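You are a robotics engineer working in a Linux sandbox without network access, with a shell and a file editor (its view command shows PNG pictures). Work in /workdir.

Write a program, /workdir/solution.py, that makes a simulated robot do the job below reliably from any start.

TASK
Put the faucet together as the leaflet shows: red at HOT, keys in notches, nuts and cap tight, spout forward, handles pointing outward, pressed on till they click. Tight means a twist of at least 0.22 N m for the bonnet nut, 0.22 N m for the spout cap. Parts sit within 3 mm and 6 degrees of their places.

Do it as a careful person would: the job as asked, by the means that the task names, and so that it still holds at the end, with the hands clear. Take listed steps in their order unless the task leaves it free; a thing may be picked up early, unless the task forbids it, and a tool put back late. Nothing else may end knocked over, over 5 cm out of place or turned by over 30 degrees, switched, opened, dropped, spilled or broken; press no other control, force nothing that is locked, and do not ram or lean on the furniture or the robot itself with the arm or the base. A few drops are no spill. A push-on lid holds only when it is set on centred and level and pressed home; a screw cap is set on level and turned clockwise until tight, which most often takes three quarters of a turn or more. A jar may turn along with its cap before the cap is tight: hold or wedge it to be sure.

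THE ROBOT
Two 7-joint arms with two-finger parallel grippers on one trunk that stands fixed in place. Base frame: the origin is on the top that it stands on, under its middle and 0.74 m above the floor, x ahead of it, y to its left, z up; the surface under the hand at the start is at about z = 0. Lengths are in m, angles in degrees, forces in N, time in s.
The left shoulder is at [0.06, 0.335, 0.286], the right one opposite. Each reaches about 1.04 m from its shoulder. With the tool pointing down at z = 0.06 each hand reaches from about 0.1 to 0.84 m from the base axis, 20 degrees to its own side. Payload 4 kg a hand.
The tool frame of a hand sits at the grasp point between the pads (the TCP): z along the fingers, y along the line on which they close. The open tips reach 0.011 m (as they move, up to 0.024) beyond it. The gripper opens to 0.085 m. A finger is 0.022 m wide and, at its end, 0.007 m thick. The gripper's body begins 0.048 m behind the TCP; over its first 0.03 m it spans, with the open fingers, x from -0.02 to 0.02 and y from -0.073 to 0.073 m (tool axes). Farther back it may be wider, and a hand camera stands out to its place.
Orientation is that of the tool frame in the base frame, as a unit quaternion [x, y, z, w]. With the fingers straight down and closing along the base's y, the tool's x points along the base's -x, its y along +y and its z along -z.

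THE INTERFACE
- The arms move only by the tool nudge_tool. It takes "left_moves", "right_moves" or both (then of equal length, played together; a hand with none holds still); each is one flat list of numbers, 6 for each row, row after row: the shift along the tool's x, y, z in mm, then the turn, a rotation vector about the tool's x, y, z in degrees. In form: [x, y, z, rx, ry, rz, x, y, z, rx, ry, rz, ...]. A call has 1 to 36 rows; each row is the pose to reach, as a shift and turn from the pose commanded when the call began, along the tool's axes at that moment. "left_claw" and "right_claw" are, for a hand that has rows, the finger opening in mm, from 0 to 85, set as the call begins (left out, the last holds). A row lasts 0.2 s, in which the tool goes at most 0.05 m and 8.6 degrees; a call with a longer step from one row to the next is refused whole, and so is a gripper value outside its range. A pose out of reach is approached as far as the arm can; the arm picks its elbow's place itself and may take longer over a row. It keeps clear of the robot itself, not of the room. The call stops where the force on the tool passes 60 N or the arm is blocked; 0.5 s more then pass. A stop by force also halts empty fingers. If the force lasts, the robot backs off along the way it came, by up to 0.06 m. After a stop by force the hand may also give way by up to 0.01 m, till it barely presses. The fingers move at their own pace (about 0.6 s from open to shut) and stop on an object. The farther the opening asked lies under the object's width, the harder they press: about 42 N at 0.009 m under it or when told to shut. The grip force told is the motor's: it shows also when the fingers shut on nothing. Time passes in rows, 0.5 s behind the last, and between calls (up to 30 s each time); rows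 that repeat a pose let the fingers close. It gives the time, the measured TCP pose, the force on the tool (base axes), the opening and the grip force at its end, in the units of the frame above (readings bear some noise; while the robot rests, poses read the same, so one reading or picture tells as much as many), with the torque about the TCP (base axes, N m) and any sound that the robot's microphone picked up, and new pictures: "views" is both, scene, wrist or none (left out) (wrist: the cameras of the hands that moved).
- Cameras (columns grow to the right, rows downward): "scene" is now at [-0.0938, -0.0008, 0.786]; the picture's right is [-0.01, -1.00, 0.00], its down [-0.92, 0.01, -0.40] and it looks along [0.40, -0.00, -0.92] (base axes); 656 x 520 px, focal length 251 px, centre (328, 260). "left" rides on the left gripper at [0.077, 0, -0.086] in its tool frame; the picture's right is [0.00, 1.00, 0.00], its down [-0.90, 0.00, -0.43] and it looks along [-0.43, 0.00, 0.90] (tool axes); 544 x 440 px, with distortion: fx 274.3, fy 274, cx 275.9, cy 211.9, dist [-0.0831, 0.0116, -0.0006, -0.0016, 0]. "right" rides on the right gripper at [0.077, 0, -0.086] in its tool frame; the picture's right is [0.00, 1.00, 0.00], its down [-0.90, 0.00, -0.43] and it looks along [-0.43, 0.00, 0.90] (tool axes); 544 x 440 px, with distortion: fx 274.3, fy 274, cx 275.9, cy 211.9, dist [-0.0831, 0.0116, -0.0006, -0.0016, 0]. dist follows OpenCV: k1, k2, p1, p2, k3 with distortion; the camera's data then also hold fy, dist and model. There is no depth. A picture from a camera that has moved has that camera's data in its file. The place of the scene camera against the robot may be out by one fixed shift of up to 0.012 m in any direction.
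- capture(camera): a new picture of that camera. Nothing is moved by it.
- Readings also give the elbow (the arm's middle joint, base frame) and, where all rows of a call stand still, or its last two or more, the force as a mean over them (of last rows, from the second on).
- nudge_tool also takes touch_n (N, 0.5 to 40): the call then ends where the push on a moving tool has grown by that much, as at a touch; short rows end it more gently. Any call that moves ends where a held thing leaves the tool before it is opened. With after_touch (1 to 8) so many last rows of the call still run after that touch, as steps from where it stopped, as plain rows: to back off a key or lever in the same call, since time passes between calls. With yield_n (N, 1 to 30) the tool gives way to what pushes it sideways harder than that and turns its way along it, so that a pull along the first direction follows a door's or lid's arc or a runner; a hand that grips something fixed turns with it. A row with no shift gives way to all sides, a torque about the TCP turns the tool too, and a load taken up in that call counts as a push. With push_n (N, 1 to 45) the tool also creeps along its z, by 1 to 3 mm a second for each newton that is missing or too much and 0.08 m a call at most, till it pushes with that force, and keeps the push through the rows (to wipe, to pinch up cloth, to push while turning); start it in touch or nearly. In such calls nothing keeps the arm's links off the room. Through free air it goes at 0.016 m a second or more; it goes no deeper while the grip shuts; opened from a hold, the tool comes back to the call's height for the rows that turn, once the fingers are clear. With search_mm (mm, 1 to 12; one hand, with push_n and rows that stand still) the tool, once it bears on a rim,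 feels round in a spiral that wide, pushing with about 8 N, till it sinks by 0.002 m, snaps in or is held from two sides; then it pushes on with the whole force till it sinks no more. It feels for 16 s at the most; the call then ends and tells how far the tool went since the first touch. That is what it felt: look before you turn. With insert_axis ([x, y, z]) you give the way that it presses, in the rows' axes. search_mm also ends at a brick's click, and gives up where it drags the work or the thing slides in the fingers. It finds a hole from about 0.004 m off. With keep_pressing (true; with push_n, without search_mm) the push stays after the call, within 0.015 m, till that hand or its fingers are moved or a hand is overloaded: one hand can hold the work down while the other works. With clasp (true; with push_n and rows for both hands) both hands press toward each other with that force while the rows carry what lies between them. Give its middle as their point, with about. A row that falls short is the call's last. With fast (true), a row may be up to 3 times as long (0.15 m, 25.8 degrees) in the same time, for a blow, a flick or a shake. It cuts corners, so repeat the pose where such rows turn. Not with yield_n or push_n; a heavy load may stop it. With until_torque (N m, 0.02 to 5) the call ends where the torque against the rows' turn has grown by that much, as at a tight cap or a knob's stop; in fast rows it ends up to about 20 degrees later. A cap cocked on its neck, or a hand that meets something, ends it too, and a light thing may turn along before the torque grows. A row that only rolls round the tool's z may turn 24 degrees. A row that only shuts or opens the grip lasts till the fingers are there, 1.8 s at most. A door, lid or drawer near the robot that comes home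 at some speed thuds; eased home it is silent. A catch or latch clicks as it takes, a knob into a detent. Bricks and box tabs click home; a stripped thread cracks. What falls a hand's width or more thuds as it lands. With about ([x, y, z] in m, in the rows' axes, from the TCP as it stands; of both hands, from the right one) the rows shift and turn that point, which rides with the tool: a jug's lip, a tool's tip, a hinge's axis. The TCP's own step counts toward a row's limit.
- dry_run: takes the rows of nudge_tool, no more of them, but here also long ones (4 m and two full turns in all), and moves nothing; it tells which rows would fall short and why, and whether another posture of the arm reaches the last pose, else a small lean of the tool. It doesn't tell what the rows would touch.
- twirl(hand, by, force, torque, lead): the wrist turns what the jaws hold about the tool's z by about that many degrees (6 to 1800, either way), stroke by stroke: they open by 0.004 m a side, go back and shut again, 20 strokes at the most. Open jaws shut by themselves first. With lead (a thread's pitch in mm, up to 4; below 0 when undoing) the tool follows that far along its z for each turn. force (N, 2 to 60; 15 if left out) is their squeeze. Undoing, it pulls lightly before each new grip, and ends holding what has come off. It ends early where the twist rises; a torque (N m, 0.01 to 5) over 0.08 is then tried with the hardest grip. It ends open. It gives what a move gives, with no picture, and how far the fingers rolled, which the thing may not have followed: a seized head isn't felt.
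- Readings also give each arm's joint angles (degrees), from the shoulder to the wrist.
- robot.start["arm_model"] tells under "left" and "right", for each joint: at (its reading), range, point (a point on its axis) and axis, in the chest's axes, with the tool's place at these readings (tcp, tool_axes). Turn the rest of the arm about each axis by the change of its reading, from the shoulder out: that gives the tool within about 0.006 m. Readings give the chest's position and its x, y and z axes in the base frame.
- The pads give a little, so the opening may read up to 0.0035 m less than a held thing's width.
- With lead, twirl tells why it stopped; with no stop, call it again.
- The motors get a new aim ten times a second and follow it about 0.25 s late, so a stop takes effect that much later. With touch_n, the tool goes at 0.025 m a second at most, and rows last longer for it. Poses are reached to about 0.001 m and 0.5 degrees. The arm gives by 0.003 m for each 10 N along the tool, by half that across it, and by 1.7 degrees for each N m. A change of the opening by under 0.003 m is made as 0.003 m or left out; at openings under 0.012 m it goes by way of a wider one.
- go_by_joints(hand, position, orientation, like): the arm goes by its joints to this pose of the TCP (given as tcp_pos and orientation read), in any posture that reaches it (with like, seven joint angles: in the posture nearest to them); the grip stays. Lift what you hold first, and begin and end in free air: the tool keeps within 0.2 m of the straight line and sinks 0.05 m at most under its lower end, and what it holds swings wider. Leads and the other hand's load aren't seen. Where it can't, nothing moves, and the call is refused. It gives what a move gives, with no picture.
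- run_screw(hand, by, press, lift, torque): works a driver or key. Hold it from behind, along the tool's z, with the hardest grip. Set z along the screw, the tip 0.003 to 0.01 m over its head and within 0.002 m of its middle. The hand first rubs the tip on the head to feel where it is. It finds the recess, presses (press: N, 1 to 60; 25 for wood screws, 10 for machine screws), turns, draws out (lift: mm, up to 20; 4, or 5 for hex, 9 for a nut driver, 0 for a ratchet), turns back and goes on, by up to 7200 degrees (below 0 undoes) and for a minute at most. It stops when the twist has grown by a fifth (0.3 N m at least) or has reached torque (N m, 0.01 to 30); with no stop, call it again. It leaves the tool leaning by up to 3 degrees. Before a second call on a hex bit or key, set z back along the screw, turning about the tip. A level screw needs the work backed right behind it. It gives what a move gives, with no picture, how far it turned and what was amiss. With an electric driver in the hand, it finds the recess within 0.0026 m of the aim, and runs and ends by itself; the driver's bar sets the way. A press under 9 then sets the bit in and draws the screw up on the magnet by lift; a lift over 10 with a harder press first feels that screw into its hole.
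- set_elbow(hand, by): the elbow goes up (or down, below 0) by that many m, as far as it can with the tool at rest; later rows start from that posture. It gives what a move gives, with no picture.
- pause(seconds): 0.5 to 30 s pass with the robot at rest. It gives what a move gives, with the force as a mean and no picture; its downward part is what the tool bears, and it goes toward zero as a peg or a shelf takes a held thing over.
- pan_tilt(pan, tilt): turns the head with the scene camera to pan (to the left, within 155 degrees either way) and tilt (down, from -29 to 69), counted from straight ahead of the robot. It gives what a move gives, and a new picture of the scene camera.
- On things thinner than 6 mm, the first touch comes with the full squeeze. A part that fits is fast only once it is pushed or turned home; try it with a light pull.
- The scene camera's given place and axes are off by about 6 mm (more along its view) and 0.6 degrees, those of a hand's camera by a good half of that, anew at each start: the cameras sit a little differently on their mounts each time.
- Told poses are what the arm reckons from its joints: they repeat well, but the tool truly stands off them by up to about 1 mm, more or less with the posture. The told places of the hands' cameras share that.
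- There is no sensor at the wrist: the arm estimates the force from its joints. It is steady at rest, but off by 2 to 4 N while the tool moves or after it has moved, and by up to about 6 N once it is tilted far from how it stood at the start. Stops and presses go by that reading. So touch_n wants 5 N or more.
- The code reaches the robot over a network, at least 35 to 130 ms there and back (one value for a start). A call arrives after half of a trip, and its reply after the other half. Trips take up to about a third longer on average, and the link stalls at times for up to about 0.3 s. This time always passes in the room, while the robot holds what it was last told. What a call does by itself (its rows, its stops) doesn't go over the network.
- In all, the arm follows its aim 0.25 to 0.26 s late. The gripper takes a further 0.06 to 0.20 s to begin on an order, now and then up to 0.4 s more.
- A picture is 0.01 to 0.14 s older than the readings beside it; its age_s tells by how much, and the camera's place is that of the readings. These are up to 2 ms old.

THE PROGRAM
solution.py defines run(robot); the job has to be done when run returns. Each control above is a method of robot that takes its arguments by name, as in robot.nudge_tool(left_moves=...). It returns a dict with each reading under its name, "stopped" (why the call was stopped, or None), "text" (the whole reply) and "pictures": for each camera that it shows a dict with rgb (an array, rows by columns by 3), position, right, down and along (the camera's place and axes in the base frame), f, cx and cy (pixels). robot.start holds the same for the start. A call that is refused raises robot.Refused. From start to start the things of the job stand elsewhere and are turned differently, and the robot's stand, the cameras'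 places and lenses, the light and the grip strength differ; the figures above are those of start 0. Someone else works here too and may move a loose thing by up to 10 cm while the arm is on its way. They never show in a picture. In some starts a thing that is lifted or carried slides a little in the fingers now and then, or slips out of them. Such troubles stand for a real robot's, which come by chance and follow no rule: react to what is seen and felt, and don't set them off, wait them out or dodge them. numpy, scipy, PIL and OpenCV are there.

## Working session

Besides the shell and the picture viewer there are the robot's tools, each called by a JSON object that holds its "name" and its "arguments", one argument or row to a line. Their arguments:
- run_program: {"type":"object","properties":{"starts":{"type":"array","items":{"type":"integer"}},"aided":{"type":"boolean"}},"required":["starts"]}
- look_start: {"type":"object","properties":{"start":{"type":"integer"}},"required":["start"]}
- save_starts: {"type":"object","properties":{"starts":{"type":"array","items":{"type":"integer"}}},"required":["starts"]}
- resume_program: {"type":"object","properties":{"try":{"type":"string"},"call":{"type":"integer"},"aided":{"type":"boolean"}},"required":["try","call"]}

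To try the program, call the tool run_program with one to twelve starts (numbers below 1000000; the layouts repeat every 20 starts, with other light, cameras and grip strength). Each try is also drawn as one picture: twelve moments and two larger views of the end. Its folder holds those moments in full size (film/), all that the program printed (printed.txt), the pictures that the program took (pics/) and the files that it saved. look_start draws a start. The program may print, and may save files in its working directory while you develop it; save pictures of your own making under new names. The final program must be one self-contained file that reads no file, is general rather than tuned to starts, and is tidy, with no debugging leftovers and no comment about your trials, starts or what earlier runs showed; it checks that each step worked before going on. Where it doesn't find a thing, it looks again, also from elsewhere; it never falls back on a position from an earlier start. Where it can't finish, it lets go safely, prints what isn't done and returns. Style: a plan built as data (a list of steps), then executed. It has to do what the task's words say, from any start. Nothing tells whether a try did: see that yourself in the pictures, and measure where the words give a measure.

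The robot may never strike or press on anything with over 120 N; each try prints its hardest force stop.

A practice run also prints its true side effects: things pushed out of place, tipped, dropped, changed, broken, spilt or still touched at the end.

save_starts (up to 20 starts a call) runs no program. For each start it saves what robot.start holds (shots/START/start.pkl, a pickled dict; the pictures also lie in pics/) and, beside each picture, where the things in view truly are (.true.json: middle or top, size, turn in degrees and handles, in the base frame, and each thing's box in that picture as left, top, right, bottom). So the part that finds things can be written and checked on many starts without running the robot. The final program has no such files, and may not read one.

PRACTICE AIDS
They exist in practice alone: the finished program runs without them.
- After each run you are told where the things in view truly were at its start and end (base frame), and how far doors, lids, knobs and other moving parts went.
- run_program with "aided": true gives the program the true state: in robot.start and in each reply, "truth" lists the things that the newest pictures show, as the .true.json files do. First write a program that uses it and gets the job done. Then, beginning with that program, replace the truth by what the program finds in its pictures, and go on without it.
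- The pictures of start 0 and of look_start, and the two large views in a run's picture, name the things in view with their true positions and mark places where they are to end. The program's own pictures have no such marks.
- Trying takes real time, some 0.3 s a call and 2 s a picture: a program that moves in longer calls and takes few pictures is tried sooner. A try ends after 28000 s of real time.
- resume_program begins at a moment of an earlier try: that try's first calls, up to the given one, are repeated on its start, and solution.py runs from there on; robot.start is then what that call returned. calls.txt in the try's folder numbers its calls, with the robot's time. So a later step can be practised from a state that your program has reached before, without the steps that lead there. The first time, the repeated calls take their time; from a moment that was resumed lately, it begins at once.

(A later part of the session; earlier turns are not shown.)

```bash
cd /workdir && for s in 13 15; do echo "=== $s"; cut -c1-150 runs/017_start$s/trace.txt | grep -v "  socket\|rummage\|REFUSED\|confirm\|closed\|  grip\|nudge_tool" | awk '!/cannot go there/ || c++<2' ; done; grep -m3 -n REFUSED runs/017_start13/trace.txt runs/017_start15/trace.txt
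```

```text
=== 13
   0.0 #0 FIND THE FAUCET AND ITS PARTS [wall 1 cpu 1 rss 111]
  94.5 #27   found; missing [] v11 cpu 81
  94.5 #27 RED CARTRIDGE INTO HOT, KEY IN THE NOTCH [wall 384 cpu 81 rss 368]
 120.1 #32   inspect red cartridge v12 v13 0.69 at [641.3 580.8  -0.2] tilt 0  err[ 1.3 -1.2 -1.1] tilt 0/0 yaw 0.9
 120.1 #32   move left final cost 4.2 lean 0>0 open 34
 139.7 #42 SETBACK DROPPED red cartridge from [644.5 581.6 252.3]
 156.7 #50   found; missing [] v17 cpu 94
 172.1 #54   inspect red cartridge v19 v18 0.63 at [772.9 444.4   9.5] tilt 90  err[ 1.4  0.5 -2.5] tilt 90/90 yaw 66.5
 172.1 #54   move NONE
 186.4 #58   inspect spout v20 v21 0.61 at [714.7 438.6   9.4] tilt 0  err[ 0.1  0.4 -1.2] tilt 0/0 yaw -0.1
 231.7 #78   inspect red cartridge v25 v24 0.64 at [772.7 444.2   9.6] tilt 90  err[ 1.3  0.3 -2.4] tilt 90/90 yaw 66.5
 231.7 #78   move NONE
 231.7 #78 SETBACK no hand can get at the red cartridge
 253.7 #85   found; missing [] v28 cpu 120
 261.6 #89   inspect red cartridge v30 v29 0.62 at [772.7 443.9   9.3] tilt 90  err[ 1.3  0.1 -2.7] tilt 90/90 yaw 66.5
 261.6 #89   move NONE
 261.6 #89 SETBACK no hand can get at the red cartridge
 283.6 #96   found; missing [] v33 cpu 131
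 301.6 #100   inspect red cartridge v35 v34 0.61 at [772.7 444.1   9.5] tilt 90  err[ 1.3  0.3 -2.5] tilt 90/90 yaw 66.4
 301.6 #100   move NONE
 301.6 #100 SETBACK no hand can get at the red cartridge
 322.8 #107   found; missing [] v38 cpu 141
 340.0 #111   inspect red cartridge v40 v39 0.61 at [772.5 444.2   9.4] tilt 90  err[ 1.1  0.4 -2.6] tilt 90/90 yaw 66.4
 340.0 #111   move NONE
 340.0 #111 SETBACK no hand can get at the red cartridge
 362.4 #118   found; missing [] v43 cpu 152
 379.9 #122   inspect red cartridge v45 v44 0.61 at [772.6 444.1   9.4] tilt 90  err[ 1.2  0.3 -2.6] tilt 90/90 yaw 66.1
 379.9 #122   move NONE
 379.9 #122 SETBACK no hand can get at the red cartridge
 379.9 #122 FAILED red cartridge into HOT, key in the notch
 379.9 #122 HANDS CLEAR [wall 976 cpu 159 rss 368]
 391.6 #124 BLUE CARTRIDGE INTO COLD, KEY IN THE NOTCH [wall 993 cpu 159 rss 368]
 405.0 #129   inspect blue cartridge v46 v47 0.74 at [320.7 251.6   0.1] tilt 0  err[-1.3 -0.4 -0.8] tilt 0/0 yaw 2.7
 405.0 #129   move right final cost 3.5 lean 0>0 open 34
 432.4 #142 SETBACK DROPPED blue cartridge from [312.5 199.8 167.4]
 448.5 #151   found; missing [] v51 cpu 168
 464.2 #156   inspect blue cartridge v52 v53 0.66 at [304.5 182.3  10.2] tilt 90  err[-1.8 -0.1  0.2] tilt 90/90 yaw -23.0
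 464.2 #156   move right to [139.8 -30.    9.7] tilt 90 cost 6.2 lean 8>0 open 34
 505.2 #175   inspect blue cartridge v56 v57 0.69 at [140.  -30.5   9.4] tilt 90  err[0.1 2.5 0.4] tilt 90/90 yaw -3.2
 505.2 #175   move left to [139.8 -30.    9.7] tilt 90 cost 5.4 lean 3>0 open 44
 529.5 #186 SETBACK the fingers missed the blue cartridge
 550.5 #195   found; missing [] v61 cpu 185
 563.2 #199   inspect blue cartridge v62 v63 0.69 at [143.  -84.5   9.8] tilt 90  err[ 2.1  1.5 -2.2] tilt 90/90 yaw -72.2
 563.2 #199   move left to [170.  -60.1   9.7] tilt 90 cost 5.6 lean 3>0 open 44
 620.1 #221   inspect blue cartridge v66 v67 v68 v69 0.74 at [189.4 -59.6   9.6] tilt 90  err[-0.5  0.5  0.6] tilt 90/90 yaw 32.8
 620.1 #221   move left to [139.8 -30.    9.7] tilt 90 cost 6.0 lean 3>0 open 34
 669.6 #239   inspect blue cartridge v72 v73 0.68 at [140.4 -30.9   9.6] tilt 90  err[1.6 2.3 0.6] tilt 90/90 yaw -81.0
 669.6 #239   move left to [170. -30.   0.] tilt 0 cost 10.0 lean 46>45 open 34
 719.3 #259   inspect blue cartridge v76 v77 0.76 at [171.2 -30.6   0.2] tilt 0  err[ 2.2 -1.6 -0.6] tilt 0/0 yaw 0.0
 719.3 #259   move right final cost 3.2 lean 0>0 open 34
 752.4 #274   lowered 0.4
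 762.4 #281   inspect blue cartridge v80 v81 0.69 at [274.8  64.1  72.2] tilt 0 NOKEY err[-1.2 -0.9 -0.7] tilt 0/0 yaw 0.8
 762.4 #281 BONNET NUT TIGHT AT HOT [wall 1682 cpu 224 rss 368]
 775.0 #287   inspect bonnet nut v82 v83 0.77 at [544.6 292.4   9.1] tilt 0  err[0.6 0.4 0.1] tilt 0/0
 775.0 #287   move left final cost 3.1 lean 0>0 open 62
 792.8 #297 SETBACK DROPPED bonnet nut from [544.9 292.3 125.4]
 808.8 #305   found; missing [] v87 cpu 231
 818.2 #309   inspect bonnet nut v88 v89 0.78 at [538.2 310.8   8.7] tilt 0  err[ 0.2 -0.2 -0.3] tilt 0/0
 818.2 #309   move left final cost 3.2 lean 0>0 open 62
 845.5 #321   lowered 0.8
 854.8 #328   inspect bonnet nut v92 v93 0.78 at [419.1 206.9  92.5] tilt 0  err[1.1 0.9 0.5] tilt 0/0
 854.8 #328 BONNET NUT TIGHT AT COLD [wall 1868 cpu 235 rss 368]
 863.8 #332   inspect bonnet nut v94 v95 0.76 at [558.  383.7   9.2] tilt 0  err[1.  0.7 0.2] tilt 0/0
 863.8 #332   move left final cost 3.4 lean 0>0 open 62
 885.5 #343 SETBACK DROPPED bonnet nut from [449.8 157.6 182.7]
 903.6 #351   found; missing [] v99 cpu 243
 912.7 #355   inspect bonnet nut v100 v101 0.73 at [389.3   7.6  23.7] tilt 180  err[ 1.3  1.6 -0.3] tilt 180/180
 912.7 #355   move left to [374.  -40.4  19.7] tilt 90 cost 9.2 lean 45>45 open 62
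 928.8 #363 SETBACK the left arm cannot go there: it found no way there; nothing moved
 929.7 #364 SETBACK the left arm cannot go there: it found no way there; nothing moved
 933.0 #367 FAILED bonnet nut tight at COLD
 933.0 #367 HANDS CLEAR [wall 2006 cpu 247 rss 368]
 940.1 #373 DIVERTER INTO THE POST [wall 2025 cpu 249 rss 368]
 959.7 #380   inspect diverter v103 v104 0.73 at [267.2 544.8  -0.2] tilt 0  err[ 0.2 -0.2 -0.2] tilt 0/0
 959.7 #380   move left final cost 4.4 lean 0>0 open 36
 981.7 #390 SETBACK DROPPED diverter from [340.  484.  144.8]
1071.9 #404   found; missing [] v111 cpu 327
1085.5 #408   inspect diverter v113 v112 0.58 at [312.8 480.9   7.7] tilt 90  err[0.8 0.3 0.7] tilt 90/90
1085.5 #408   move right to [290.  320.    7.3] tilt 90 cost 8.5 lean 40>0 open 64
1107.4 #414 SETBACK the diverter has moved
1124.4 #421   found; missing [] v117 cpu 341
1132.3 #425   inspect diverter v118 v119 0.65 at [312.3 480.    6.6] tilt 90  err[ 0.2 -0.5 -0.4] tilt 90/90
1132.3 #425   move right to [290.  320.    7.3] tilt 90 cost 11.4 lean 40>0 open 64
1154.3 #431 SETBACK the diverter has moved
1176.1 #439   found; missing [] v123 cpu 351
1183.7 #443   inspect diverter v125 v124 0.64 at [312.3 480.1   6.5] tilt 90  err[ 0.2 -0.5 -0.5] tilt 90/90
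1183.7 #443   move right to [290.  320.    7.3] tilt 90 cost 13.6 lean 55>0 open 64
1205.9 #449 SETBACK the diverter has moved
1226.4 #457   found; missing [] v129 cpu 366
1234.8 #461   inspect diverter v130 v131 0.66 at [312.2 480.2   6.5] tilt 90  err[ 0.1 -0.4 -0.5] tilt 90/90
1234.8 #461   move left to [400.  -30.    7.3] tilt 90 cost 5.8 lean 5>0 open 38
1282.6 #481   inspect diverter v135 v134 0.51 at [398.3 -28.7   7.6] tilt 90  err[1.3 0.3 0.6] tilt 90/90
1282.6 #481   move left to [380. -30.   0.] tilt 0 cost 10.7 lean 45>45 open 38
1331.2 #501   inspect diverter v138 v139 0.73 at [380.3 -29.6  -0.3] tilt 0  err[ 1.3  0.4 -0.3] tilt 0/0
1331.2 #501   move left final cost 4.0 lean 0>0 open 36
1363.1 #513   lowered 0.1
1372.6 #520   inspect diverter v142 v143 0.75 at [347.9 134.9 113.3] tilt 0  err[ 0.9  0.9 -0.7] tilt 0/0
1372.6 #520 BEARING RING OVER THE POST [wall 2945 cpu 393 rss 368]
1385.4 #524   inspect bearing ring v144 v145 0.79 at [461.7 569.1   4. ] tilt 14  err[ 0.1 -0.3 -1.3] tilt 14/14
1385.4 #524   move left final cost 4.7 lean 14>0 open 68
1412.6 #536 SETBACK DROPPED bearing ring from [347.5 134.9 213.5]
1434.7 #545   found; missing [] v149 cpu 400
1455.6 #553 SETBACK the bearing ring is not where it was
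1762.4 #591 out of test time
1762.4 #591 END wall 3917 cpu 635 {'go_by_joints': [240.0, 1688.0, 1347.0], 'pan_tilt': [16.0, 42.0, 17.0], 'capture': [154.0, 241.0, 0.0], 'nudge_too
=== 15
   0.0 #0 FIND THE FAUCET AND ITS PARTS [wall 1 cpu 1 rss 111]
 114.9 #28   found; missing [] v11 cpu 72
 114.9 #28 RED CARTRIDGE INTO HOT, KEY IN THE NOTCH [wall 400 cpu 72 rss 355]
 124.0 #32   inspect red cartridge v12 v13 0.79 at [ 171.4 -197.8    0.3] tilt 0  err[ 1.4  0.2 -0.6] tilt 0/0 yaw 0.5
 124.0 #32   move left final cost 3.2 lean 0>0 open 34
 155.8 #43 SETBACK DROPPED red cartridge from [ 400.6 -157.9  256.4]
 174.6 #50   found; missing [] v17 cpu 83
 185.5 #54   inspect red cartridge v19 v18 0.60 at [309.  -66.6  18.8] tilt 90  err[ 1.5  1.3 -1.2] tilt 90/89 yaw 37.2
 185.5 #54   move left to [ 244.9 -176.1    9.7] tilt 90 cost 5.2 lean 6>0 open 44
 238.2 #74   inspect red cartridge v23 v22 0.65 at [ 244.3 -176.7    9.5] tilt 90  err[ 0.5  0.4 -2.5] tilt 90/90 yaw 59.1
 238.2 #74   move left to [ 260. -150.    0.] tilt 0 cost 14.2 lean 45>45 open 24
 272.8 #82 SETBACK the left arm cannot go there: it found no way there; nothing moved
 273.8 #83 SETBACK the left arm cannot go there: it found no way there; nothing moved
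 276.6 #86 FAILED red cartridge into HOT, key in the notch
 276.6 #86 HANDS CLEAR [wall 790 cpu 107 rss 355]
 282.7 #92 BLUE CARTRIDGE INTO COLD, KEY IN THE NOTCH [wall 809 cpu 108 rss 355]
 292.2 #97   inspect blue cartridge v26 v25 0.66 at [242.5  33.    9.3] tilt 0  err[-0.5  3.  -0.6] tilt 0/0 yaw -1.7
 292.2 #97   move right final cost 3.7 lean 0>0 open 34
 335.0 #110 SETBACK DROPPED blue cartridge from [ 414.  -317.7  331.8]
 390.2 #123   found; missing [] v31 cpu 150
 403.2 #127   inspect blue cartridge v32 v33 0.66 at [ 583.5 -480.4    9.5] tilt 90  err[-1.6 -0.4  0.5] tilt 90/90 yaw -100.4
 403.2 #127   move right to [ 230. -150.    0.] tilt 0 cost 8.4 lean 45>45 open 34
 464.5 #150   inspect blue cartridge v36 v37 0.78 at [ 229.8 -149.9    0.7] tilt 0  err[ 1.8  0.1 -0.2] tilt 0/0 yaw -0.0
 464.5 #150   move right final cost 3.7 lean 0>0 open 34
 499.1 #165   lowered 0.7
 508.9 #172   inspect blue cartridge v40 v41 0.62 at [ 400.4 -361.4   71.6] tilt 0 NOKEY err[ 0.5 -2.4 -1.2] tilt 0/0 yaw -4.7
 508.9 #172 BONNET NUT TIGHT AT HOT [wall 1299 cpu 160 rss 355]
 517.6 #177   inspect bonnet nut v42 v43 0.78 at [424.5  40.7   9.2] tilt 0  err[0.5 0.7 0.2] tilt 0/0
 517.6 #177   move right final cost 3.2 lean 0>0 open 62
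 535.2 #187 SETBACK DROPPED bonnet nut from [427.3 -45.7 141.7]
 551.6 #195   found; missing [] v47 cpu 169
 569.2 #200   inspect bonnet nut v49 v48 0.55 at [442.3 -76.7  19.4] tilt 90  err[0.9 0.7 0.4] tilt 90/90
 569.2 #200   move right to [ 254.  -139.6   19.7] tilt 90 cost 12.4 lean 47>45 open 62
 617.9 #221   inspect bonnet nut v52 v53 0.66 at [ 258.  -137.5   19.2] tilt 90  err[ 0.   1.2 -0.8] tilt 90/90
 617.9 #221   move right to [ 260. -150.    0.] tilt 0 cost 13.4 lean 47>45 open 62
 672.8 #241   inspect bonnet nut v56 v57 0.75 at [ 260.  -149.2   -0.1] tilt 0  err[-0.   0.8 -0.1] tilt 0/0
 672.8 #241   move left final cost 3.1 lean 0>0 open 62
 700.1 #255   lowered 0.0
 708.7 #262   inspect bonnet nut v60 v61 0.68 at [ 400.4 -157.4   92.5] tilt 0  err[0.4 0.6 0.5] tilt 0/0
 708.7 #262 BONNET NUT TIGHT AT COLD [wall 1693 cpu 185 rss 355]
 718.5 #266   inspect bonnet nut v62 v63 0.68 at [358.2  57.3   9.1] tilt 0  err[0.2 1.3 0.1] tilt 0/0
 718.5 #266   move right final cost 3.4 lean 0>0 open 62
 743.6 #278 SETBACK DROPPED bonnet nut from [357.9  57.3 239.1]
 760.2 #286   found; missing [] v67 cpu 193
 770.1 #290 SETBACK the bonnet nut is not where it was
 787.1 #297   found; missing [] v72 cpu 202
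 796.9 #301   inspect bonnet nut v73 v74 0.74 at [396.8 112.3  33.1] tilt 180  err[0.8 1.3 0.1] tilt 180/180
 796.9 #301   move right to [ 254.  -139.6   19.7] tilt 90 cost 8.8 lean 45>45 open 62
 852.9 #324   inspect bonnet nut v77 v78 0.68 at [ 255.9 -137.8   19. ] tilt 90  err[ 0.   0.9 -1. ] tilt 90/90
 852.9 #324   move right to [ 260. -150.    0.] tilt 0 cost 9.3 lean 47>45 open 62
 907.6 #347   inspect bonnet nut v81 v82 0.78 at [ 260.3 -149.5   -0.2] tilt 0  err[ 0.3  0.5 -0.2] tilt 0/0
 907.6 #347   move right final cost 4.1 lean 0>0 open 62
 936.8 #359   lowered 0.5
 947.5 #366   inspect bonnet nut v85 v86 0.71 at [ 400.3 -361.3   91.9] tilt 0  err[ 0.3 -0.3 -0.1] tilt 0/0
 947.5 #366 DIVERTER INTO THE POST [wall 2141 cpu 215 rss 355]
 967.5 #373   inspect diverter v87 v88 0.68 at [413.8 303.8  -0.2] tilt 0  err[ 0.8  1.8 -0.2] tilt 0/0
 967.5 #373   move left final cost 5.1 lean 0>0 open 36
 993.0 #384 SETBACK DROPPED diverter from [530.6  82.5 278.5]
1280.3 #433   found; missing ['diverter'] v106 cpu 396
1280.3 #433 SETBACK the diverter is not in sight
1449.0 #470   found; missing [] v121 cpu 499
1493.6 #478 SETBACK the diverter is not where it was
1632.8 #492 out of test time
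runs/017_start13/trace.txt:89: 766.7 #282 REFUSED go_by_joints it found no way there; nothing moved
runs/017_start13/trace.txt:116: 928.8 #363 REFUSED go_by_joints it found no way there; nothing moved
runs/017_start13/trace.txt:118: 929.7 #364 REFUSED go_by_joints it found no way there; nothing moved
runs/017_start15/trace.txt:25: 272.8 #82 REFUSED go_by_joints it found no way there; nothing moved
runs/017_start15/trace.txt:27: 273.8 #83 REFUSED go_by_joints it found no way there; nothing moved
runs/017_start15/trace.txt:29: 274.7 #84 REFUSED go_by_joints it found no way there; nothing moved
```

```bash
cd /workdir && sed -n 20,27p runs/017_start15/trace.txt | cut -c1-200; sed -n 78,86p runs/017_start15/calls.txt | cut -c1-420; echo; sed -n 110,118p runs/017_start13/trace.txt | cut -c1-200;  sed -n 359,368p runs/017_start13/calls.txt | cut -c1-420; ls runs/017_start13; grep -c REFUSED runs/01[67]*/trace.txt
```

```text
 238.2 #74   inspect red cartridge v23 v22 0.65 at [ 244.3 -176.7    9.5] tilt 90  err[ 0.5  0.4 -2.5] tilt 90/90 yaw 59.1
 238.2 #74   move left to [ 260. -150.    0.] tilt 0 cost 14.2 lean 45>45 open 24
 265.3 #78   confirm v24 0.69 err[ 0.7  1.3 -2.5] tilt 90/90 yaw 59.1
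 269.7 #80     nudge_tool stopped in row 12 (left hand): touchc   [-2.2, -0.2, 1.3]
 270.8 #81   closed 10.0/10.0
 272.8 #82 REFUSED go_by_joints it found no way there; nothing moved
 272.8 #82 SETBACK the left arm cannot go there: it found no way there; nothing moved
 273.8 #83 REFUSED go_by_joints it found no way there; nothing moved
78 265.4 s capture
79 266.3 s nudge_tool
80 269.7 s nudge_tool
81 270.8 s nudge_tool
82 272.8 s nudge_tool
83 273.8 s nudge_tool
84 274.7 s nudge_tool
85 275.7 s nudge_tool
86 276.6 s nudge_tool

 885.5 #343 SETBACK DROPPED bonnet nut from [449.8 157.6 182.7]
 903.6 #351   found; missing [] v99 cpu 243
 912.7 #355   inspect bonnet nut v100 v101 0.73 at [389.3   7.6  23.7] tilt 180  err[ 1.3  1.6 -0.3] tilt 180/180
 912.7 #355   move left to [374.  -40.4  19.7] tilt 90 cost 9.2 lean 45>45 open 62
 921.3 #359   confirm v102 0.64 err[ 1.6  2.  -0.3] tilt 180/180
 926.8 #362   closed 39.5/38.5
 928.8 #363 REFUSED go_by_joints it found no way there; nothing moved
 928.8 #363 SETBACK the left arm cannot go there: it found no way there; nothing moved
 929.7 #364 REFUSED go_by_joints it found no way there; nothing moved
359 921.4 s capture
360 922.2 s nudge_tool
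361 925.2 s nudge_tool
362 926.8 s nudge_tool
363 928.8 s nudge_tool
364 929.7 s nudge_tool
365 930.9 s nudge_tool
366 932.0 s nudge_tool
367 933.0 s nudge_tool
368 934.2 s nudge_tool
calls.txt
film
film.png
pics
printed.txt
solution.py
trace.txt
views.pkl
runs/016_start0/trace.txt:0
runs/016_start12/trace.txt:0
runs/016_start14/trace.txt:0
runs/016_start16/trace.txt:0
runs/016_start3/trace.txt:0
runs/016_start4/trace.txt:0
runs/016_start6/trace.txt:0
runs/016_start9/trace.txt:0
runs/017_start0/trace.txt:1
runs/017_start1/trace.txt:0
runs/017_start13/trace.txt:13
runs/017_start15/trace.txt:11
runs/017_start17/trace.txt:2
runs/017_start19/trace.txt:0
runs/017_start3/trace.txt:0
runs/017_start7/trace.txt:0
runs/017_start8/trace.txt:0
```

```bash
cd /workdir && for f in runs/01[456]_start*/trace.txt; do grep -B3 -A8 "left the tool\|slipped" $f | grep "left the tool\|slipped\|inspect\|  grip\|closed" | cut -c1-135 | awk -v f=$(echo $f | cut -d/ -f2) '/left the tool|slipped/{if(!p){print f, prev; print "      ", $0}; p=1; next} /inspect/{if(p){print "      ->", $0}; p=0} {prev=$0}' | sed 's/stopped (left hand)//; s/stopped (right hand)//; s/  */ /g' | cut -c1-125; done | head -90
```

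```text
014_start11 958.9 #269 closed 13.0/12.7
 963.3 #271 go_by_joints : the held thing left the tool; the commanded pose 
 -> 990.2 #282 inspect red handle v72 v73 0.74 at [433.9 184. 8.2] tilt 0 err[ 0.7 -0.5 -0.5] tilt 0/0 yaw 0.5
016_start0 250.8 #90 closed 39.3/38.5
 255.9 #93 go_by_joints : the held thing left the tool; the commanded pose 
 -> 339.2 #128 inspect bonnet nut v42 v43 0.68 at [369.1 -68.3 27.4] tilt 152 err[ 3.3 3.8 -0.2] tilt 152/165
016_start12 1450.9 #624 closed 13.2/12.7
 1452.9 #625 nudge_tool stopped in row 7 (right hand): the held thing left the tool; the comma [2.1, -1.0, -1.2]
 -> 1480.4 #639 inspect blue handle v173 v174 0.64 at [211. 199.8 8.2] tilt 0 err[ 2.2 0.1 -0.5] tilt 0/0 yaw 0.8
016_start12 1495.8 #646 closed 12.8/12.7
 1500.6 #648 go_by_joints : the held thing left the tool; the commanded pose 
 -> 1528.1 #661 inspect blue handle v179 v180 0.65 at [256.9 168.2 9.5] tilt 0 err[ 1.7 -1.7 0.7] tilt 0/0 yaw 1.3
016_start12 1540.1 #667 closed 13.2/12.7
 1544.7 #669 go_by_joints : the held thing left the tool; the commanded pose 
 -> 1573.0 #681 inspect blue handle v185 v186 0.68 at [302.2 128.8 9.3] tilt 0 err[ 1.1 -1.7 0.5] tilt 0/0 yaw 0.8
016_start14 182.1 #61 closed 10.0/10.0
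 190.2 #65 go_by_joints : the held thing left the tool; the commanded pose thud 
 -> 223.6 #77 inspect blue cartridge v23 v24 0.66 at [ 475. -183.6 9.8] tilt 90 err[-0.6 0.3 0.8] tilt 90/90 yaw 80.3
016_start14 242.4 #83 closed 10.0/10.0
 255.2 #85 go_by_joints : the held thing left the tool; the commanded pose 
 -> 284.3 #97 inspect blue cartridge v29 v30 0.68 at [ 514.7 -160.6 9.8] tilt 90 err[ 0.8 -0.7 0.8] tilt 90/90 yaw 104.8
016_start14 1127.3 #365 closed 12.7/12.7
 1132.0 #368 go_by_joints : the held thing left the tool; the commanded pose 
 -> 1156.8 #379 inspect red handle v99 v100 0.67 at [369.4 148. 9.8] tilt 0 err[0.8 0.4 1. ] tilt 0/0 yaw -0.7
016_start16 1207.7 #476 closed 13.2/12.7
 1212.3 #478 go_by_joints : the held thing left the tool; the commanded pose 
016_start9 255.5 #86 closed 10.1/10.0
 261.8 #88 go_by_joints : the held thing left the tool; the commanded pose 
 -> 291.2 #101 inspect red cartridge v28 v29 0.64 at [ 295.1 -107.1 -0.5] tilt 0 err[-0.9 -3.1 -1.3] tilt 0/0 yaw -1.1
016_start9 421.1 #158 closed 38.3/38.5
 424.4 #160 go_by_joints : the held thing left the tool; the commanded pose 
 -> 451.5 #171 inspect bonnet nut v48 v49 0.73 at [417.5 119.3 9.6] tilt 0 err[-1.5 1.3 0.6] tilt 0/0
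```

```bash
cd /workdir && for s in 1 3 7 8 17 19; do echo "=== $s"; cut -c1-130 runs/017_start$s/trace.txt | grep -v "  socket\|rummage\|REFUSED\|confirm\|closed\|  grip\|nudge_tool\|lowered\|final cost\|HANDS\|tilt 0/0" | sed 's/  */ /g; s/\[wall.*//' | awk '{k=$3 $4 $5 $6 $7} (k in seen && seen[k]>1 && /SETBACK|NONE|found/){next} {seen[k]++; print}' | cut -c1-118 | tail -n +3 | head -42; done
```

```text
=== 1
 114.7 #29 RED CARTRIDGE INTO HOT, KEY IN THE NOTCH 
 145.3 #44 SETBACK DROPPED red cartridge from [ 97. 90.2 170.2]
 166.5 #53 found; missing [] v17 cpu 99
 197.5 #61 inspect red cartridge v18 v19 v20 v21 0.71 at [75.5 55.9 9.4] tilt 90 err[ 2. -0.3 0.4] tilt 90/90 yaw 39.0
 197.5 #61 move NONE
 255.6 #86 inspect red cartridge v26 v27 0.67 at [75.2 55.3 9.2] tilt 90 err[ 1.5 -0.8 0.2] tilt 90/90 yaw -107.0
 255.6 #86 move NONE
 255.6 #86 SETBACK no hand can get at the red cartridge
 278.1 #93 found; missing [] v30 cpu 115
 293.7 #98 inspect red cartridge v31 v32 0.68 at [75.4 56. 9.4] tilt 90 err[ 1.8 -0.2 0.4] tilt 90/90 yaw -101.1
 293.7 #98 SETBACK no hand can get at the red cartridge
 317.6 #107 found; missing [] v35 cpu 122
 330.8 #111 inspect red cartridge v36 v37 0.67 at [75.2 56. 9.4] tilt 90 err[ 1.7 -0.2 0.4] tilt 90/90 yaw -101.0
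 355.4 #120 found; missing [] v40 cpu 129
 368.8 #124 inspect red cartridge v41 v42 0.67 at [75.3 56. 9.3] tilt 90 err[ 1.8 -0.2 0.3] tilt 90/90 yaw -99.5
 391.7 #133 found; missing [] v45 cpu 136
 405.9 #137 inspect red cartridge v46 v47 0.68 at [75.5 55.9 9.5] tilt 90 err[ 1.9 -0.3 0.5] tilt 90/90 yaw -101.3
 405.9 #137 FAILED red cartridge into HOT, key in the notch
 414.3 #139 BLUE CARTRIDGE INTO COLD, KEY IN THE NOTCH 
 459.0 #156 SETBACK DROPPED blue cartridge from [ 401.7 -312.8 200.2]
 475.4 #164 found; missing [] v53 cpu 152
 550.6 #204 SETBACK the blue cartridge does not go on
 579.4 #219 found; missing [] v67 cpu 164
 636.8 #243 BONNET NUT TIGHT AT HOT 
 663.7 #257 SETBACK DROPPED bonnet nut from [423.2 6.6 164.3]
 680.8 #265 found; missing [] v79 cpu 176
 727.1 #288 BONNET NUT TIGHT AT COLD 
 763.1 #304 SETBACK DROPPED bonnet nut from [ 454.9 -170.2 195.5]
 785.0 #313 found; missing [] v91 cpu 191
 796.7 #317 inspect bonnet nut v92 v93 0.70 at [ 569.8 -177.8 24.6] tilt 180 err[ 0.8 -1.8 0.6] tilt 180/180
 796.7 #317 move right to [ 560. -252. 19.7] tilt 90 cost 8.0 lean 45>45 open 62
 855.7 #337 inspect bonnet nut v97 v96 0.50 at [ 563.5 -250.8 19.2] tilt 90 err[ 0.6 -0.8 -0.8] tilt 90/90
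 855.7 #337 move right to [ 560. -150. 0.] tilt 0 cost 10.1 lean 47>45 open 62
 952.3 #378 DIVERTER INTO THE POST 
 991.6 #393 SETBACK DROPPED diverter from [ 325.8 -100.5 235.1]
1455.4 #438 found; missing ['diverter'] v125 cpu 600
1455.4 #438 SETBACK the diverter is not in sight
1490.3 #450 found; missing [] v129 cpu 614
1499.1 #454 inspect diverter v131 v130 0.56 at [ 181.9 -134.9 -2.3] tilt 9 err[ 0.1 -1.1 10.5] tilt 9/90
1517.7 #462 SETBACK the fingers missed the diverter
1534.5 #470 found; missing [] v135 cpu 627
1542.1 #474 inspect diverter v137 v136 0.60 at [ 160.3 -141.3 7.4] tilt 90 err[ 0.5 -0.8 0.4] tilt 90/90
=== 3
 75.4 #27 RED CARTRIDGE INTO HOT, KEY IN THE NOTCH 
 144.5 #43 SETBACK DROPPED red cartridge from [379.5 -27.6 192.7]
 160.7 #50 found; missing [] v16 cpu 74
 213.5 #73 BLUE CARTRIDGE INTO COLD, KEY IN THE NOTCH 
 221.1 #77 inspect blue cartridge v23 v24 0.66 at [429.4 49.7 8.1] tilt 71 err[ 3.4 0.2 -1.2] tilt 71/71 yaw -22.6
 221.1 #77 move left to [256.1 -44.9 9.7] tilt 90 cost 5.6 lean 3>20 open 44
 275.6 #96 inspect blue cartridge v27 v28 0.68 at [249.6 -35.7 9.7] tilt 90 err[ 1.8 -1.3 0.7] tilt 90/90 yaw -42.6
 275.6 #96 move left to [230. -60. 0.] tilt 0 cost 10.3 lean 45>45 open 34
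 298.4 #105 go_by_joints stopped (left hand): the held thing left the tool; the commanded pose 
 298.4 #105 SETBACK the left arm was stopped: stopped (left hand): the held thing left the tool; the commanded pose is
 318.2 #114 found; missing [] v32 cpu 101
 338.7 #118 inspect blue cartridge v34 v33 0.63 at [147.1 102. 9.2] tilt 90 err[ 0.7 -1.7 -0.8] tilt 90/90 yaw 65.7
 338.7 #118 move left to [256.1 -44.9 9.7] tilt 90 cost 6.5 lean 9>0 open 34
 395.8 #139 inspect blue cartridge v37 v38 0.67 at [253.8 -39.5 9.9] tilt 90 err[ 1.6 -1.4 0.9] tilt 90/90 yaw -109.1
 395.8 #139 move left to [230. -60. 0.] tilt 0 cost 12.8 lean 45>45 open 34
 475.8 #174 SETBACK DROPPED blue cartridge from [ 379.7 -206.6 202.3]
 494.0 #183 found; missing [] v46 cpu 129
 541.3 #205 BONNET NUT TIGHT AT HOT 
 572.5 #219 SETBACK DROPPED bonnet nut from [402.3 -47.2 232.8]
 590.9 #228 found; missing [] v58 cpu 148
 601.3 #232 inspect bonnet nut v59 v60 0.67 at [328.9 154.4 32.5] tilt 180 err[-0.1 -0.6 -0.5] tilt 180/180
 601.3 #232 move left to [260. -42. 19.7] tilt 90 cost 9.1 lean 45>45 open 62
 657.4 #257 inspect bonnet nut v64 v63 0.54 at [255.5 -42. 19.6] tilt 90 err[ 0.6 0. -0.4] tilt 90/90
 657.4 #257 move right to [260. -30. 0.] tilt 0 cost 8.9 lean 45>45 open 62
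 761.0 #301 BONNET NUT TIGHT AT COLD 
 799.7 #319 SETBACK DROPPED bonnet nut from [ 401.4 -261.4 245.7]
 821.1 #327 found; missing [] v78 cpu 170
 828.7 #331 DIVERTER INTO THE POST 
 868.2 #347 SETBACK DROPPED diverter from [ 401.3 -158.9 244.9]
1279.0 #391 found; missing ['diverter'] v100 cpu 492
1279.0 #391 SETBACK the diverter is not in sight
1312.5 #401 found; missing [] v104 cpu 502
1320.9 #405 inspect diverter v106 v105 0.45 at [463.6 44.9 15.3] tilt 117 err[ 1.1 -0.7 -0.7] tilt 117/90
1320.9 #405 move NONE
1320.9 #405 SETBACK no hand can get at the diverter
1343.0 #411 found; missing [] v109 cpu 514
1356.1 #416 inspect diverter v111 v110 0.40 at [461.7 47.9 7.6] tilt 90 err[0.5 0.5 0.6] tilt 90/90
1356.1 #416 move NONE
1356.1 #416 SETBACK no hand can get at the diverter
1378.7 #423 found; missing [] v114 cpu 524
1388.0 #427 inspect diverter v116 v115 0.48 at [461.6 47.9 7.6] tilt 90 err[0.5 0.5 0.6] tilt 90/90
1409.4 #433 found; missing [] v119 cpu 536
=== 7
 103.3 #27 RED CARTRIDGE INTO HOT, KEY IN THE NOTCH 
 152.8 #43 SETBACK DROPPED red cartridge from [250.9 106. 181.4]
 177.0 #53 found; missing [] v17 cpu 155
 192.1 #57 inspect red cartridge v19 v18 0.60 at [276.8 131.7 22.3] tilt 90 err[-0.1 -0.7 1.3] tilt 90/90 yaw 175.7
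 192.1 #57 move left to [200. -60. 0.] tilt 0 cost 10.3 lean 45>45 open 34
 299.4 #100 BLUE CARTRIDGE INTO COLD, KEY IN THE NOTCH 
 337.6 #117 SETBACK DROPPED blue cartridge from [ 375.2 -221.5 320.6]
 355.4 #125 found; missing [] v33 cpu 200
 391.4 #129 inspect blue cartridge v35 v34 0.64 at [ 351.8 -228.9 61.7] tilt 90 err[ 0.6 -0.9 -1.3] tilt 90/90 yaw -36
 391.4 #129 move right to [200. -60. 0.] tilt 0 cost 9.1 lean 58>35 open 34
 483.0 #170 BONNET NUT TIGHT AT HOT 
 515.5 #185 SETBACK DROPPED bonnet nut from [399.8 -8.6 256.4]
 579.5 #199 found; missing [] v51 cpu 278
 634.2 #210 SETBACK the bonnet nut is not where it was
 879.7 #238 found; missing [] v67 cpu 494
 927.2 #247 SETBACK the bonnet nut is not where it was
 978.4 #256 found; missing [] v75 cpu 559
1061.2 #271 found; missing [] v82 cpu 588
1453.5 #318 out of test time
1453.5 #318 END wall 3911 cpu 888 {'go_by_joints': [149.0, 1592.0, 1305.0], 'pan_tilt': [8.0, 22.0, 9.0], 'capture': [
=== 8
 67.0 #25 RED CARTRIDGE INTO HOT, KEY IN THE NOTCH 
 132.8 #41 SETBACK DROPPED red cartridge from [264.6 113.3 170.9]
 153.1 #50 found; missing [] v16 cpu 63
 200.4 #73 BLUE CARTRIDGE INTO COLD, KEY IN THE NOTCH 
 235.5 #88 SETBACK DROPPED blue cartridge from [ 402.4 -209.5 324.4]
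 251.5 #96 found; missing [] v28 cpu 78
 323.6 #136 SETBACK the blue cartridge does not go on
 356.8 #152 found; missing [] v42 cpu 93
 414.7 #180 BONNET NUT TIGHT AT HOT 
 452.6 #197 SETBACK DROPPED bonnet nut from [369. 142.2 102.2]
 470.9 #205 found; missing [] v54 cpu 105
 518.0 #230 BONNET NUT TIGHT AT COLD 
 557.7 #249 SETBACK DROPPED bonnet nut from [ 457.5 -110.7 200. ]
 574.6 #257 found; missing [] v66 cpu 117
 584.5 #261 inspect bonnet nut v67 v68 0.71 at [ 525.5 -113.5 24. ] tilt 180 err[-0.5 1.5 0. ] tilt 180/180
 584.5 #261 move right to [254. -79.6 19.7] tilt 90 cost 8.5 lean 45>45 open 62
 638.2 #283 inspect bonnet nut v72 v71 0.48 at [242.8 -84.2 19.2] tilt 90 err[0.1 1. 0.2] tilt 90/90
 638.2 #283 move right to [260. -90. 0.] tilt 0 cost 10.6 lean 45>45 open 62
 741.9 #328 DIVERTER INTO THE POST 
 790.7 #345 SETBACK DROPPED diverter from [502.2 73. 212.9]
 881.1 #360 found; missing [] v89 cpu 222
 928.8 #371 SETBACK the diverter is not where it was
 953.9 #378 found; missing [] v96 cpu 246
 982.5 #386 SETBACK the diverter is not where it was
1005.6 #393 found; missing [] v103 cpu 276
1076.2 #411 found; missing [] v110 cpu 304
1116.7 #419 inspect diverter v114 v113 v112 v111 0.46 at [470.2 74.9 6.8] tilt 90 err[-1.2 0.9 -0.2] tilt 90/90
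1116.7 #419 move NONE
1116.7 #419 SETBACK no hand can get at the diverter
1142.0 #425 found; missing [] v117 cpu 323
1178.4 #436 inspect diverter v121 v120 v119 v118 0.49 at [470.3 74.7 7. ] tilt 90 err[-1.1 0.7 0. ] tilt 90/90
1178.4 #436 move NONE
1178.4 #436 SETBACK no hand can get at the diverter
1178.4 #436 FAILED diverter into the post
1193.7 #438 BEARING RING OVER THE POST 
1206.8 #443 inspect bearing ring v122 v123 0.77 at [184.8 296.4 7.2] tilt 20 err[-0.5 0.4 -0.2] tilt 20/19
1231.3 #454 SETBACK DROPPED bearing ring from [ 403.9 -112.6 215.2]
1248.6 #462 found; missing [] v127 cpu 345
1262.5 #470 SETBACK the bearing ring is not where it was
1279.3 #477 found; missing [] v134 cpu 353
1333.4 #503 SPOUT OVER THE POST 
1379.4 #520 SETBACK DROPPED spout from [375.5 363.8 152.9]
=== 17
 481.4 #65 RED CARTRIDGE INTO HOT, KEY IN THE NOTCH 
 511.5 #80 SETBACK DROPPED red cartridge from [117. 97.9 114.9]
 872.0 #123 found; missing ['red cartridge'] v44 cpu 657
 872.0 #123 SETBACK the red cartridge is not in sight
 914.8 #131 found; missing [] v48 cpu 689
 929.1 #135 inspect red cartridge v50 v49 0.54 at [151.8 98.4 9.2] tilt 83 err[-0.3 -2. -1. ] tilt 83/83 yaw 68.9
 929.1 #135 move left to [ 94.9 -116.1 9.7] tilt 90 cost 5.9 lean 15>0 open 44
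 992.9 #158 inspect red cartridge v53 v54 0.67 at [ 84.1 -110.3 9.6] tilt 90 err[ 1.4 -1.3 0.6] tilt 90/90 yaw 98.6
 992.9 #158 move right to [ 230. -240. 0.] tilt 0 cost 11.0 lean 46>45 open 34
1101.2 #205 BLUE CARTRIDGE INTO COLD, KEY IN THE NOTCH 
1110.3 #210 inspect blue cartridge v64 v63 0.59 at [348.8 -67.8 0.8] tilt 1 err[-0.5 1.3 -0.1] tilt 1/0 yaw -0.7
1152.3 #224 SETBACK DROPPED blue cartridge from [ 357.4 -210.7 313.4]
1169.8 #232 found; missing [] v68 cpu 733
1199.6 #240 inspect blue cartridge v69 v70 v71 v72 0.68 at [ 260.4 -283.5 9.8] tilt 90 err[ 2. -0.4 0.8] tilt 90/90 ya
1199.6 #240 move right to [ 260. -330. 0.] tilt 0 cost 9.8 lean 45>45 open 34
1291.9 #281 BONNET NUT TIGHT AT HOT 
1326.8 #296 SETBACK DROPPED bonnet nut from [419. -82.7 168.6]
1346.0 #304 found; missing [] v86 cpu 760
1356.5 #308 inspect bonnet nut v88 v87 0.77 at [372.2 0.4 32.9] tilt 180 err[ 0.2 0.4 -0.1] tilt 180/180
1356.5 #308 move right to [ 254. -229.6 19.7] tilt 90 cost 9.2 lean 45>45 open 62
1415.2 #330 inspect bonnet nut v92 v91 0.61 at [ 253.6 -230.7 19.4] tilt 90 err[ 0.5 -0.1 -0.6] tilt 90/90
1415.2 #330 move right to [ 260. -240. 0.] tilt 0 cost 9.3 lean 47>45 open 62
1521.4 #373 BONNET NUT TIGHT AT COLD 
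1563.4 #390 SETBACK DROPPED bonnet nut from [ 377.9 -360.7 324.2]
1581.4 #399 found; missing [] v106 cpu 789
1594.6 #403 move left to [ 560. -180. 0.] tilt 0 cost 3.6 lean 0>0 open 62
1719.3 #452 DIVERTER INTO THE POST 
1761.3 #467 SETBACK DROPPED diverter from [306.1 -69.6 175.6]
1780.5 #476 found; missing [] v122 cpu 823
1811.7 #484 inspect diverter v126 v125 v124 v123 0.49 at [331.4 -44.7 15.7] tilt 90 err[-0.1 0.1 -0.3] tilt 90/90
1811.7 #484 move left to [ 250. -257.3 7.3] tilt 90 cost 4.8 lean 0>0 open 38
1811.7 #484 out of test time
1811.7 #484 END wall 3918 cpu 846 {'go_by_joints': [213.0, 1751.0, 1470.0], 'pan_tilt': [7.0, 16.0, 8.0], 'capture': [
=== 19
 60.5 #25 RED CARTRIDGE INTO HOT, KEY IN THE NOTCH 
 116.5 #40 SETBACK DROPPED red cartridge from [628.1 334.4 166.3]
 132.4 #48 found; missing [] v16 cpu 50
 146.7 #52 inspect red cartridge v18 v17 0.61 at [615.5 358.6 9.5] tilt 90 err[2.4 0.2 0.5] tilt 90/90 yaw 12.5
 146.7 #52 move left to [256.1 74.9 9.7] tilt 90 cost 6.8 lean 3>0 open 44
 202.3 #74 inspect red cartridge v21 v22 0.66 at [255.8 75.7 9.6] tilt 90 err[-0.4 -1.5 0.6] tilt 90/90 yaw -76.3
 202.3 #74 move right to [200. 60. 0.] tilt 0 cost 10.4 lean 45>45 open 34
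 292.8 #119 BLUE CARTRIDGE INTO COLD, KEY IN THE NOTCH 
 339.4 #138 SETBACK DROPPED blue cartridge from [ 225.5 -136.5 224.9]
 355.0 #146 found; missing [] v36 cpu 89
 372.0 #151 inspect blue cartridge v37 v38 0.69 at [108. -78. 9.8] tilt 90 err[2. 0.7 0.8] tilt 90/90 yaw 90.5
 372.0 #151 move left to [154.9 3.9 9.7] tilt 90 cost 5.9 lean 1>0 open 44
 418.4 #170 inspect blue cartridge v42 v41 0.65 at [155.5 3.2 9.5] tilt 90 err[ 1.5 -0.6 0.5] tilt 90/90 yaw 103.3
 418.4 #170 move right to [170. 30. 0.] tilt 0 cost 8.9 lean 45>45 open 34
 514.7 #208 SETBACK no free way for the left arm
 522.1 #213 BONNET NUT TIGHT AT HOT 
 550.9 #228 SETBACK DROPPED bonnet nut from [349.4 -7.1 209.2]
 644.4 #243 found; missing [] v59 cpu 199
 680.9 #252 SETBACK the bonnet nut is not where it was
 728.2 #260 found; missing [] v67 cpu 244
 764.1 #269 SETBACK the bonnet nut is not where it was
 935.9 #289 found; missing [] v80 cpu 403
1340.8 #339 found; missing ['bonnet nut'] v101 cpu 699
1371.6 #355 SETBACK DROPPED bonnet nut from [348.5 -6.2 243.2]
1542.6 #373 out of test time
1542.6 #373 END wall 3904 cpu 841 {'go_by_joints': [167.0, 1599.0, 1325.0], 'pan_tilt': [8.0, 20.0, 9.0], 'capture': [
```

```bash
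cd /workdir && sed -n '/DROPPED blue/,/BONNET NUT TIGHT AT HOT/p' runs/017_start1/trace.txt | sed 's/  */ /g' | cut -c1-140 | head -34; echo; sed -n '/DROPPED spout from/,$p' runs/017_start8/trace.txt | sed 's/  */ /g' | cut -c1-150 | grep -v rummage; echo; sed -n '1,/RED CART/p' runs/017_start17/trace.txt | sed 's/  */ /g' | cut -c1-110 | head -8
```

```text
 459.0 #156 SETBACK DROPPED blue cartridge from [ 401.7 -312.8 200.2]
 475.4 #164 rummage blue cartridge v52 v53 [ 400.1 -300.6 60. ] 0.65 err[ 1. -3. -0.8] tilt 0/0 yaw 48.5
 475.4 #164 found; missing [] v53 cpu 152
 489.4 #168 inspect blue cartridge v54 v55 0.76 at [ 377.8 -298.5 72.4] tilt 0 err[ 0.8 -2.5 -0.5] tilt 0/0 yaw -95.0
 489.4 #168 move right final cost 3.6 lean 0>0 open 34
 496.6 #171 confirm v56 0.62 err[ 1. -2.5 -0.5] tilt 0/0 yaw -95.0
 501.7 #174 closed 9.6/10.0
 509.2 #177 grip v57 0.54 z 117.0 moved [-1.1 0.4 -0.1 -0.1 -0.2 -0. ] err[ 1.9 -0. 0.2] tilt 1/0 yaw -94.1
 509.2 #177 socket [ 0.4 -0.1 0. ] 0.77 err[ 0.8 -0.4 -0.2] tilt 0/0 yaw -0.2
 513.3 #179 nudge_tool stopped in row 11 (right hand): touch [1.2, 1.4, 1.4]
 513.3 #179 lowered 7.7
 514.9 #181 grip v58 0.54 z 116.8 moved [-0.3 0.1 -0. 0.1 -0.1 0. ] err[ 1.8 -0.5 -0.1] tilt 0/0 yaw -94.2
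 514.9 #181 socket [ 0.5 -0.1 0.1] 0.76 err[ 0.8 -0.4 -0.2] tilt 0/0 yaw -0.2
 519.0 #183 nudge_tool stopped in row 10 (right hand): touch [1.1, 2.2, 3.0]
 519.0 #183 lowered 7.6
 520.6 #185 grip v59 0.57 z 117.4 moved [-0. -0.4 0. 0. -0.1 0. ] err[ 2.3 -0.5 -0.5] tilt 0/0 yaw -94.3
 520.6 #185 socket [ 0.4 -0.1 -0. ] 0.77 err[ 0.8 -0.3 -0.3] tilt 0/0 yaw -0.3
 524.7 #187 nudge_tool stopped in row 10 (right hand): touch [1.2, 1.5, 3.7]
 524.7 #187 lowered 7.8
 526.3 #189 grip v60 0.56 z 116.6 moved [ 0.1 0.6 -0. -0.1 0.1 -0. ] err[ 2.4 -0.9 -0.3] tilt 0/0 yaw -94.3
 526.3 #189 socket [ 0.7 -0. 0. ] 0.73 err[ 1.1 -0.3 -0.2] tilt 0/0 yaw -0.2
 530.6 #191 nudge_tool stopped in row 10 (right hand): touch [0.6, 0.1, 1.7]
 530.6 #191 lowered 7.9
 532.1 #193 grip v61 0.57 z 116.9 moved [-0. -0.3 0. 0.1 -0.1 0. ] err[ 1.8 -0. -0.9] tilt 0/0 yaw -94.3
 532.1 #193 socket [ 0.5 -0.1 -0.1] 0.80 err[ 0.8 -0.4 -0.3] tilt 0/0 yaw -0.3
 536.6 #195 nudge_tool stopped in row 10 (right hand): touch [1.4, 1.3, 2.7]
 536.6 #195 lowered 8.0
 538.2 #197 grip v62 0.57 z 116.9 moved [ 0.2 -0. 0. 0. 0. 0. ] err[ 2.3 -0.9 -0.9] tilt 0/0 yaw -95.0
 538.2 #197 socket [ 0.6 0. -0. ] 0.72 err[ 1. -0.2 -0.3] tilt 0/0 yaw -0.2
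 542.7 #199 nudge_tool stopped in row 10 (right hand): touch [0.9, 1.7, 3.3]
 542.7 #199 lowered 7.9
 544.2 #201 grip v63 0.60 z 117.2 moved [-0.5 -0. 0. -0.1 -0.3 -0. ] err[ 2.4 0. -0.7] tilt 0/0 yaw -94.1
 544.2 #201 socket [ 0.5 -0.3 -0.2] 0.77 err[ 0.8 -0.6 -0.5] tilt 0/0 yaw -0.3
 549.1 #203 nudge_tool stopped in row 10 (right hand): touch [0.6, 1.6, 3.1]

1379.4 #520 SETBACK DROPPED spout from [375.5 363.8 152.9]
1395.1 #528 found; missing [] v146 cpu 373
1412.7 #532 inspect spout v147 v148 0.54 at [422.5 329.9 15.9] tilt 17 err[-0.2 1.1 -0.8] tilt 17/17 yaw 0.4
1412.7 #532 move left final cost 4.8 lean 3>20 open 43
1422.7 #535 confirm v149 0.74 err[-0.5 1. -0.9] tilt 17/17 yaw 0.4
1427.8 #538 closed 18.7/19.0
1446.1 #543 grip v150 0.38 z 165.1 moved [-0.1 0.7 -0.3 0.1 -0.3 -0.3] err[-0.5 0.6 -0.9] tilt 0/1 yaw 0.1
1446.1 #543 socket [0.4 0.3 0.1] 0.63 err[-0.3 1.2 -0.6] tilt 0/0 yaw -0.2
1449.9 #546 grip v151 0.38 z 132.5 moved [0.2 0.3 0. 0. 0. 0. ] err[-0.7 0.4 -0.7] tilt 0/0 yaw -0.3
1453.0 #548 grip v152 0.38 z 106.2 moved [ 0.1 -0.3 -0.1 0. -0.1 0. ] err[-1.3 0.9 -1.2] tilt 0/0 yaw -0.3
1456.2 #550 grip v153 0.35 z 81.0 moved [-0.3 0.2 -0.8 -0. -0.6 0. ] err[-0.6 0.3 -0.7] tilt 1/1 yaw -0.2
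1456.2 #550 lowered 1.6
1466.7 #557 inspect spout v154 v155 0.55 at [ 399.4 -109.3 78.3] tilt 0 err[ 0.9 0.6 -1.3] tilt 0/2 yaw -0.4
1466.7 #557 SPOUT CAP TIGHT [wall 3264 cpu 381 rss 344]
1480.5 #563 inspect spout cap v156 v157 0.72 at [234.8 153.2 9.4] tilt 0 err[-0.2 0.2 0.4] tilt 0/0
1480.5 #563 move right final cost 3.1 lean 0>0 open 64
1487.9 #566 confirm v158 0.74 err[-0.5 0.2 0.4] tilt 0/0
1493.4 #569 closed 39.4/39.5
1500.9 #573 nudge_tool None thud [0.9, 1.8, -0.6]
1502.0 #574 SETBACK DROPPED spout cap from [ 400.3 -108.7 219.9]
1520.2 #582 found; missing [] v161 cpu 387
1526.9 #586 inspect spout cap v162 v163 0.52 at [ 396.7 -104.3 113.2] tilt 18 err[ 96.8 118.7 109.4] tilt 18/90
1526.9 #586 move right to [230. -60. 0.] tilt 0 cost 5.1 lean 14>20 open 64
1541.1 #589 confirm v164 0.40 err[ 96. 119.5 109.3] tilt 18/90
1546.7 #592 closed 42.8/39.5
1556.0 #596 grip v165 0.22 z 32.7 moved [ -8.5 -0.3 -0.2 -0. -20.9 0. ] err[-70.8 166.5 28.5] tilt 21/90
1558.9 #597 nudge_tool stopped in row 4 (right hand): the held thing left the tool; the comma [0.5, 0.4, -0.5]
1560.6 #598 SETBACK the spout cap has slipped out of the fingers
1577.2 #605 found; missing [] v168 cpu 403
1598.1 #610 inspect spout cap v170 v169 0.46 at [ 310.8 -214.5 19.2] tilt 90 err[-1. 0.5 -0.8] tilt 90/90
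1598.1 #610 move left to [244.7 -68.5 20. ] tilt 90 cost 9.0 lean 5>0 open 58
1620.3 #613 confirm v171 0.50 err[-0.6 0.3 -0.8] tilt 90/90
1625.3 #616 closed 34.0/34.0
1642.9 #618 go_by_joints stopped (left hand): the held thing left the tool; the commanded pose thud 
1642.9 #618 SETBACK the left arm was stopped: stopped (left hand): the held thing left the tool; the commanded pose is now the measured one
1723.7 #631 out of test time
1723.7 #631 END wall 3950 cpu 497 {'go_by_joints': [255.0, 1793.0, 1302.0], 'pan_tilt': [17.0, 46.0, 18.0], 'capture': [160.0, 224.0, 0.0], 'nudge_too

 0.0 #0 FIND THE FAUCET AND ITS PARTS [wall 1 cpu 1 rss 111]
 70.0 #27 rummage diverter v9 v10 v5 [194. -12. 24.] 0.39 err[ 0.1 -0.2 0.2] tilt 0/0
 70.0 #27 rummage diverter v10 v9 [264. 215.5 15. ] 0.23 err[ 53.4 227.1 -9. ] tilt 0/0
 70.0 #27 rummage diverter v6 v4 v8 [341. -54. 24.] 0.27 err[151.2 -55.7 -7.9] tilt 64/0
 103.5 #29 rummage diverter v11 v9 v10 [194. -12. 24.] 0.51 err[-0.1 -0.4 0.2] tilt 177/0
 103.5 #29 rummage diverter v11 v6 v4 [341. -57.5 24. ] 0.25 err[170.1 -66.5 -6.9] tilt 15/0
 103.5 #29 rummage diverter v3 v6 v11 [ 340.4 -110.7 59.9] 0.30 err[ 162.1 -130.3 32.6] tilt 140/0
 135.8 #31 rummage diverter v12 v10 v9 [264. 215.5 15. ] 0.29 err[ 58.2 222.2 13.3] tilt 3/0
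```

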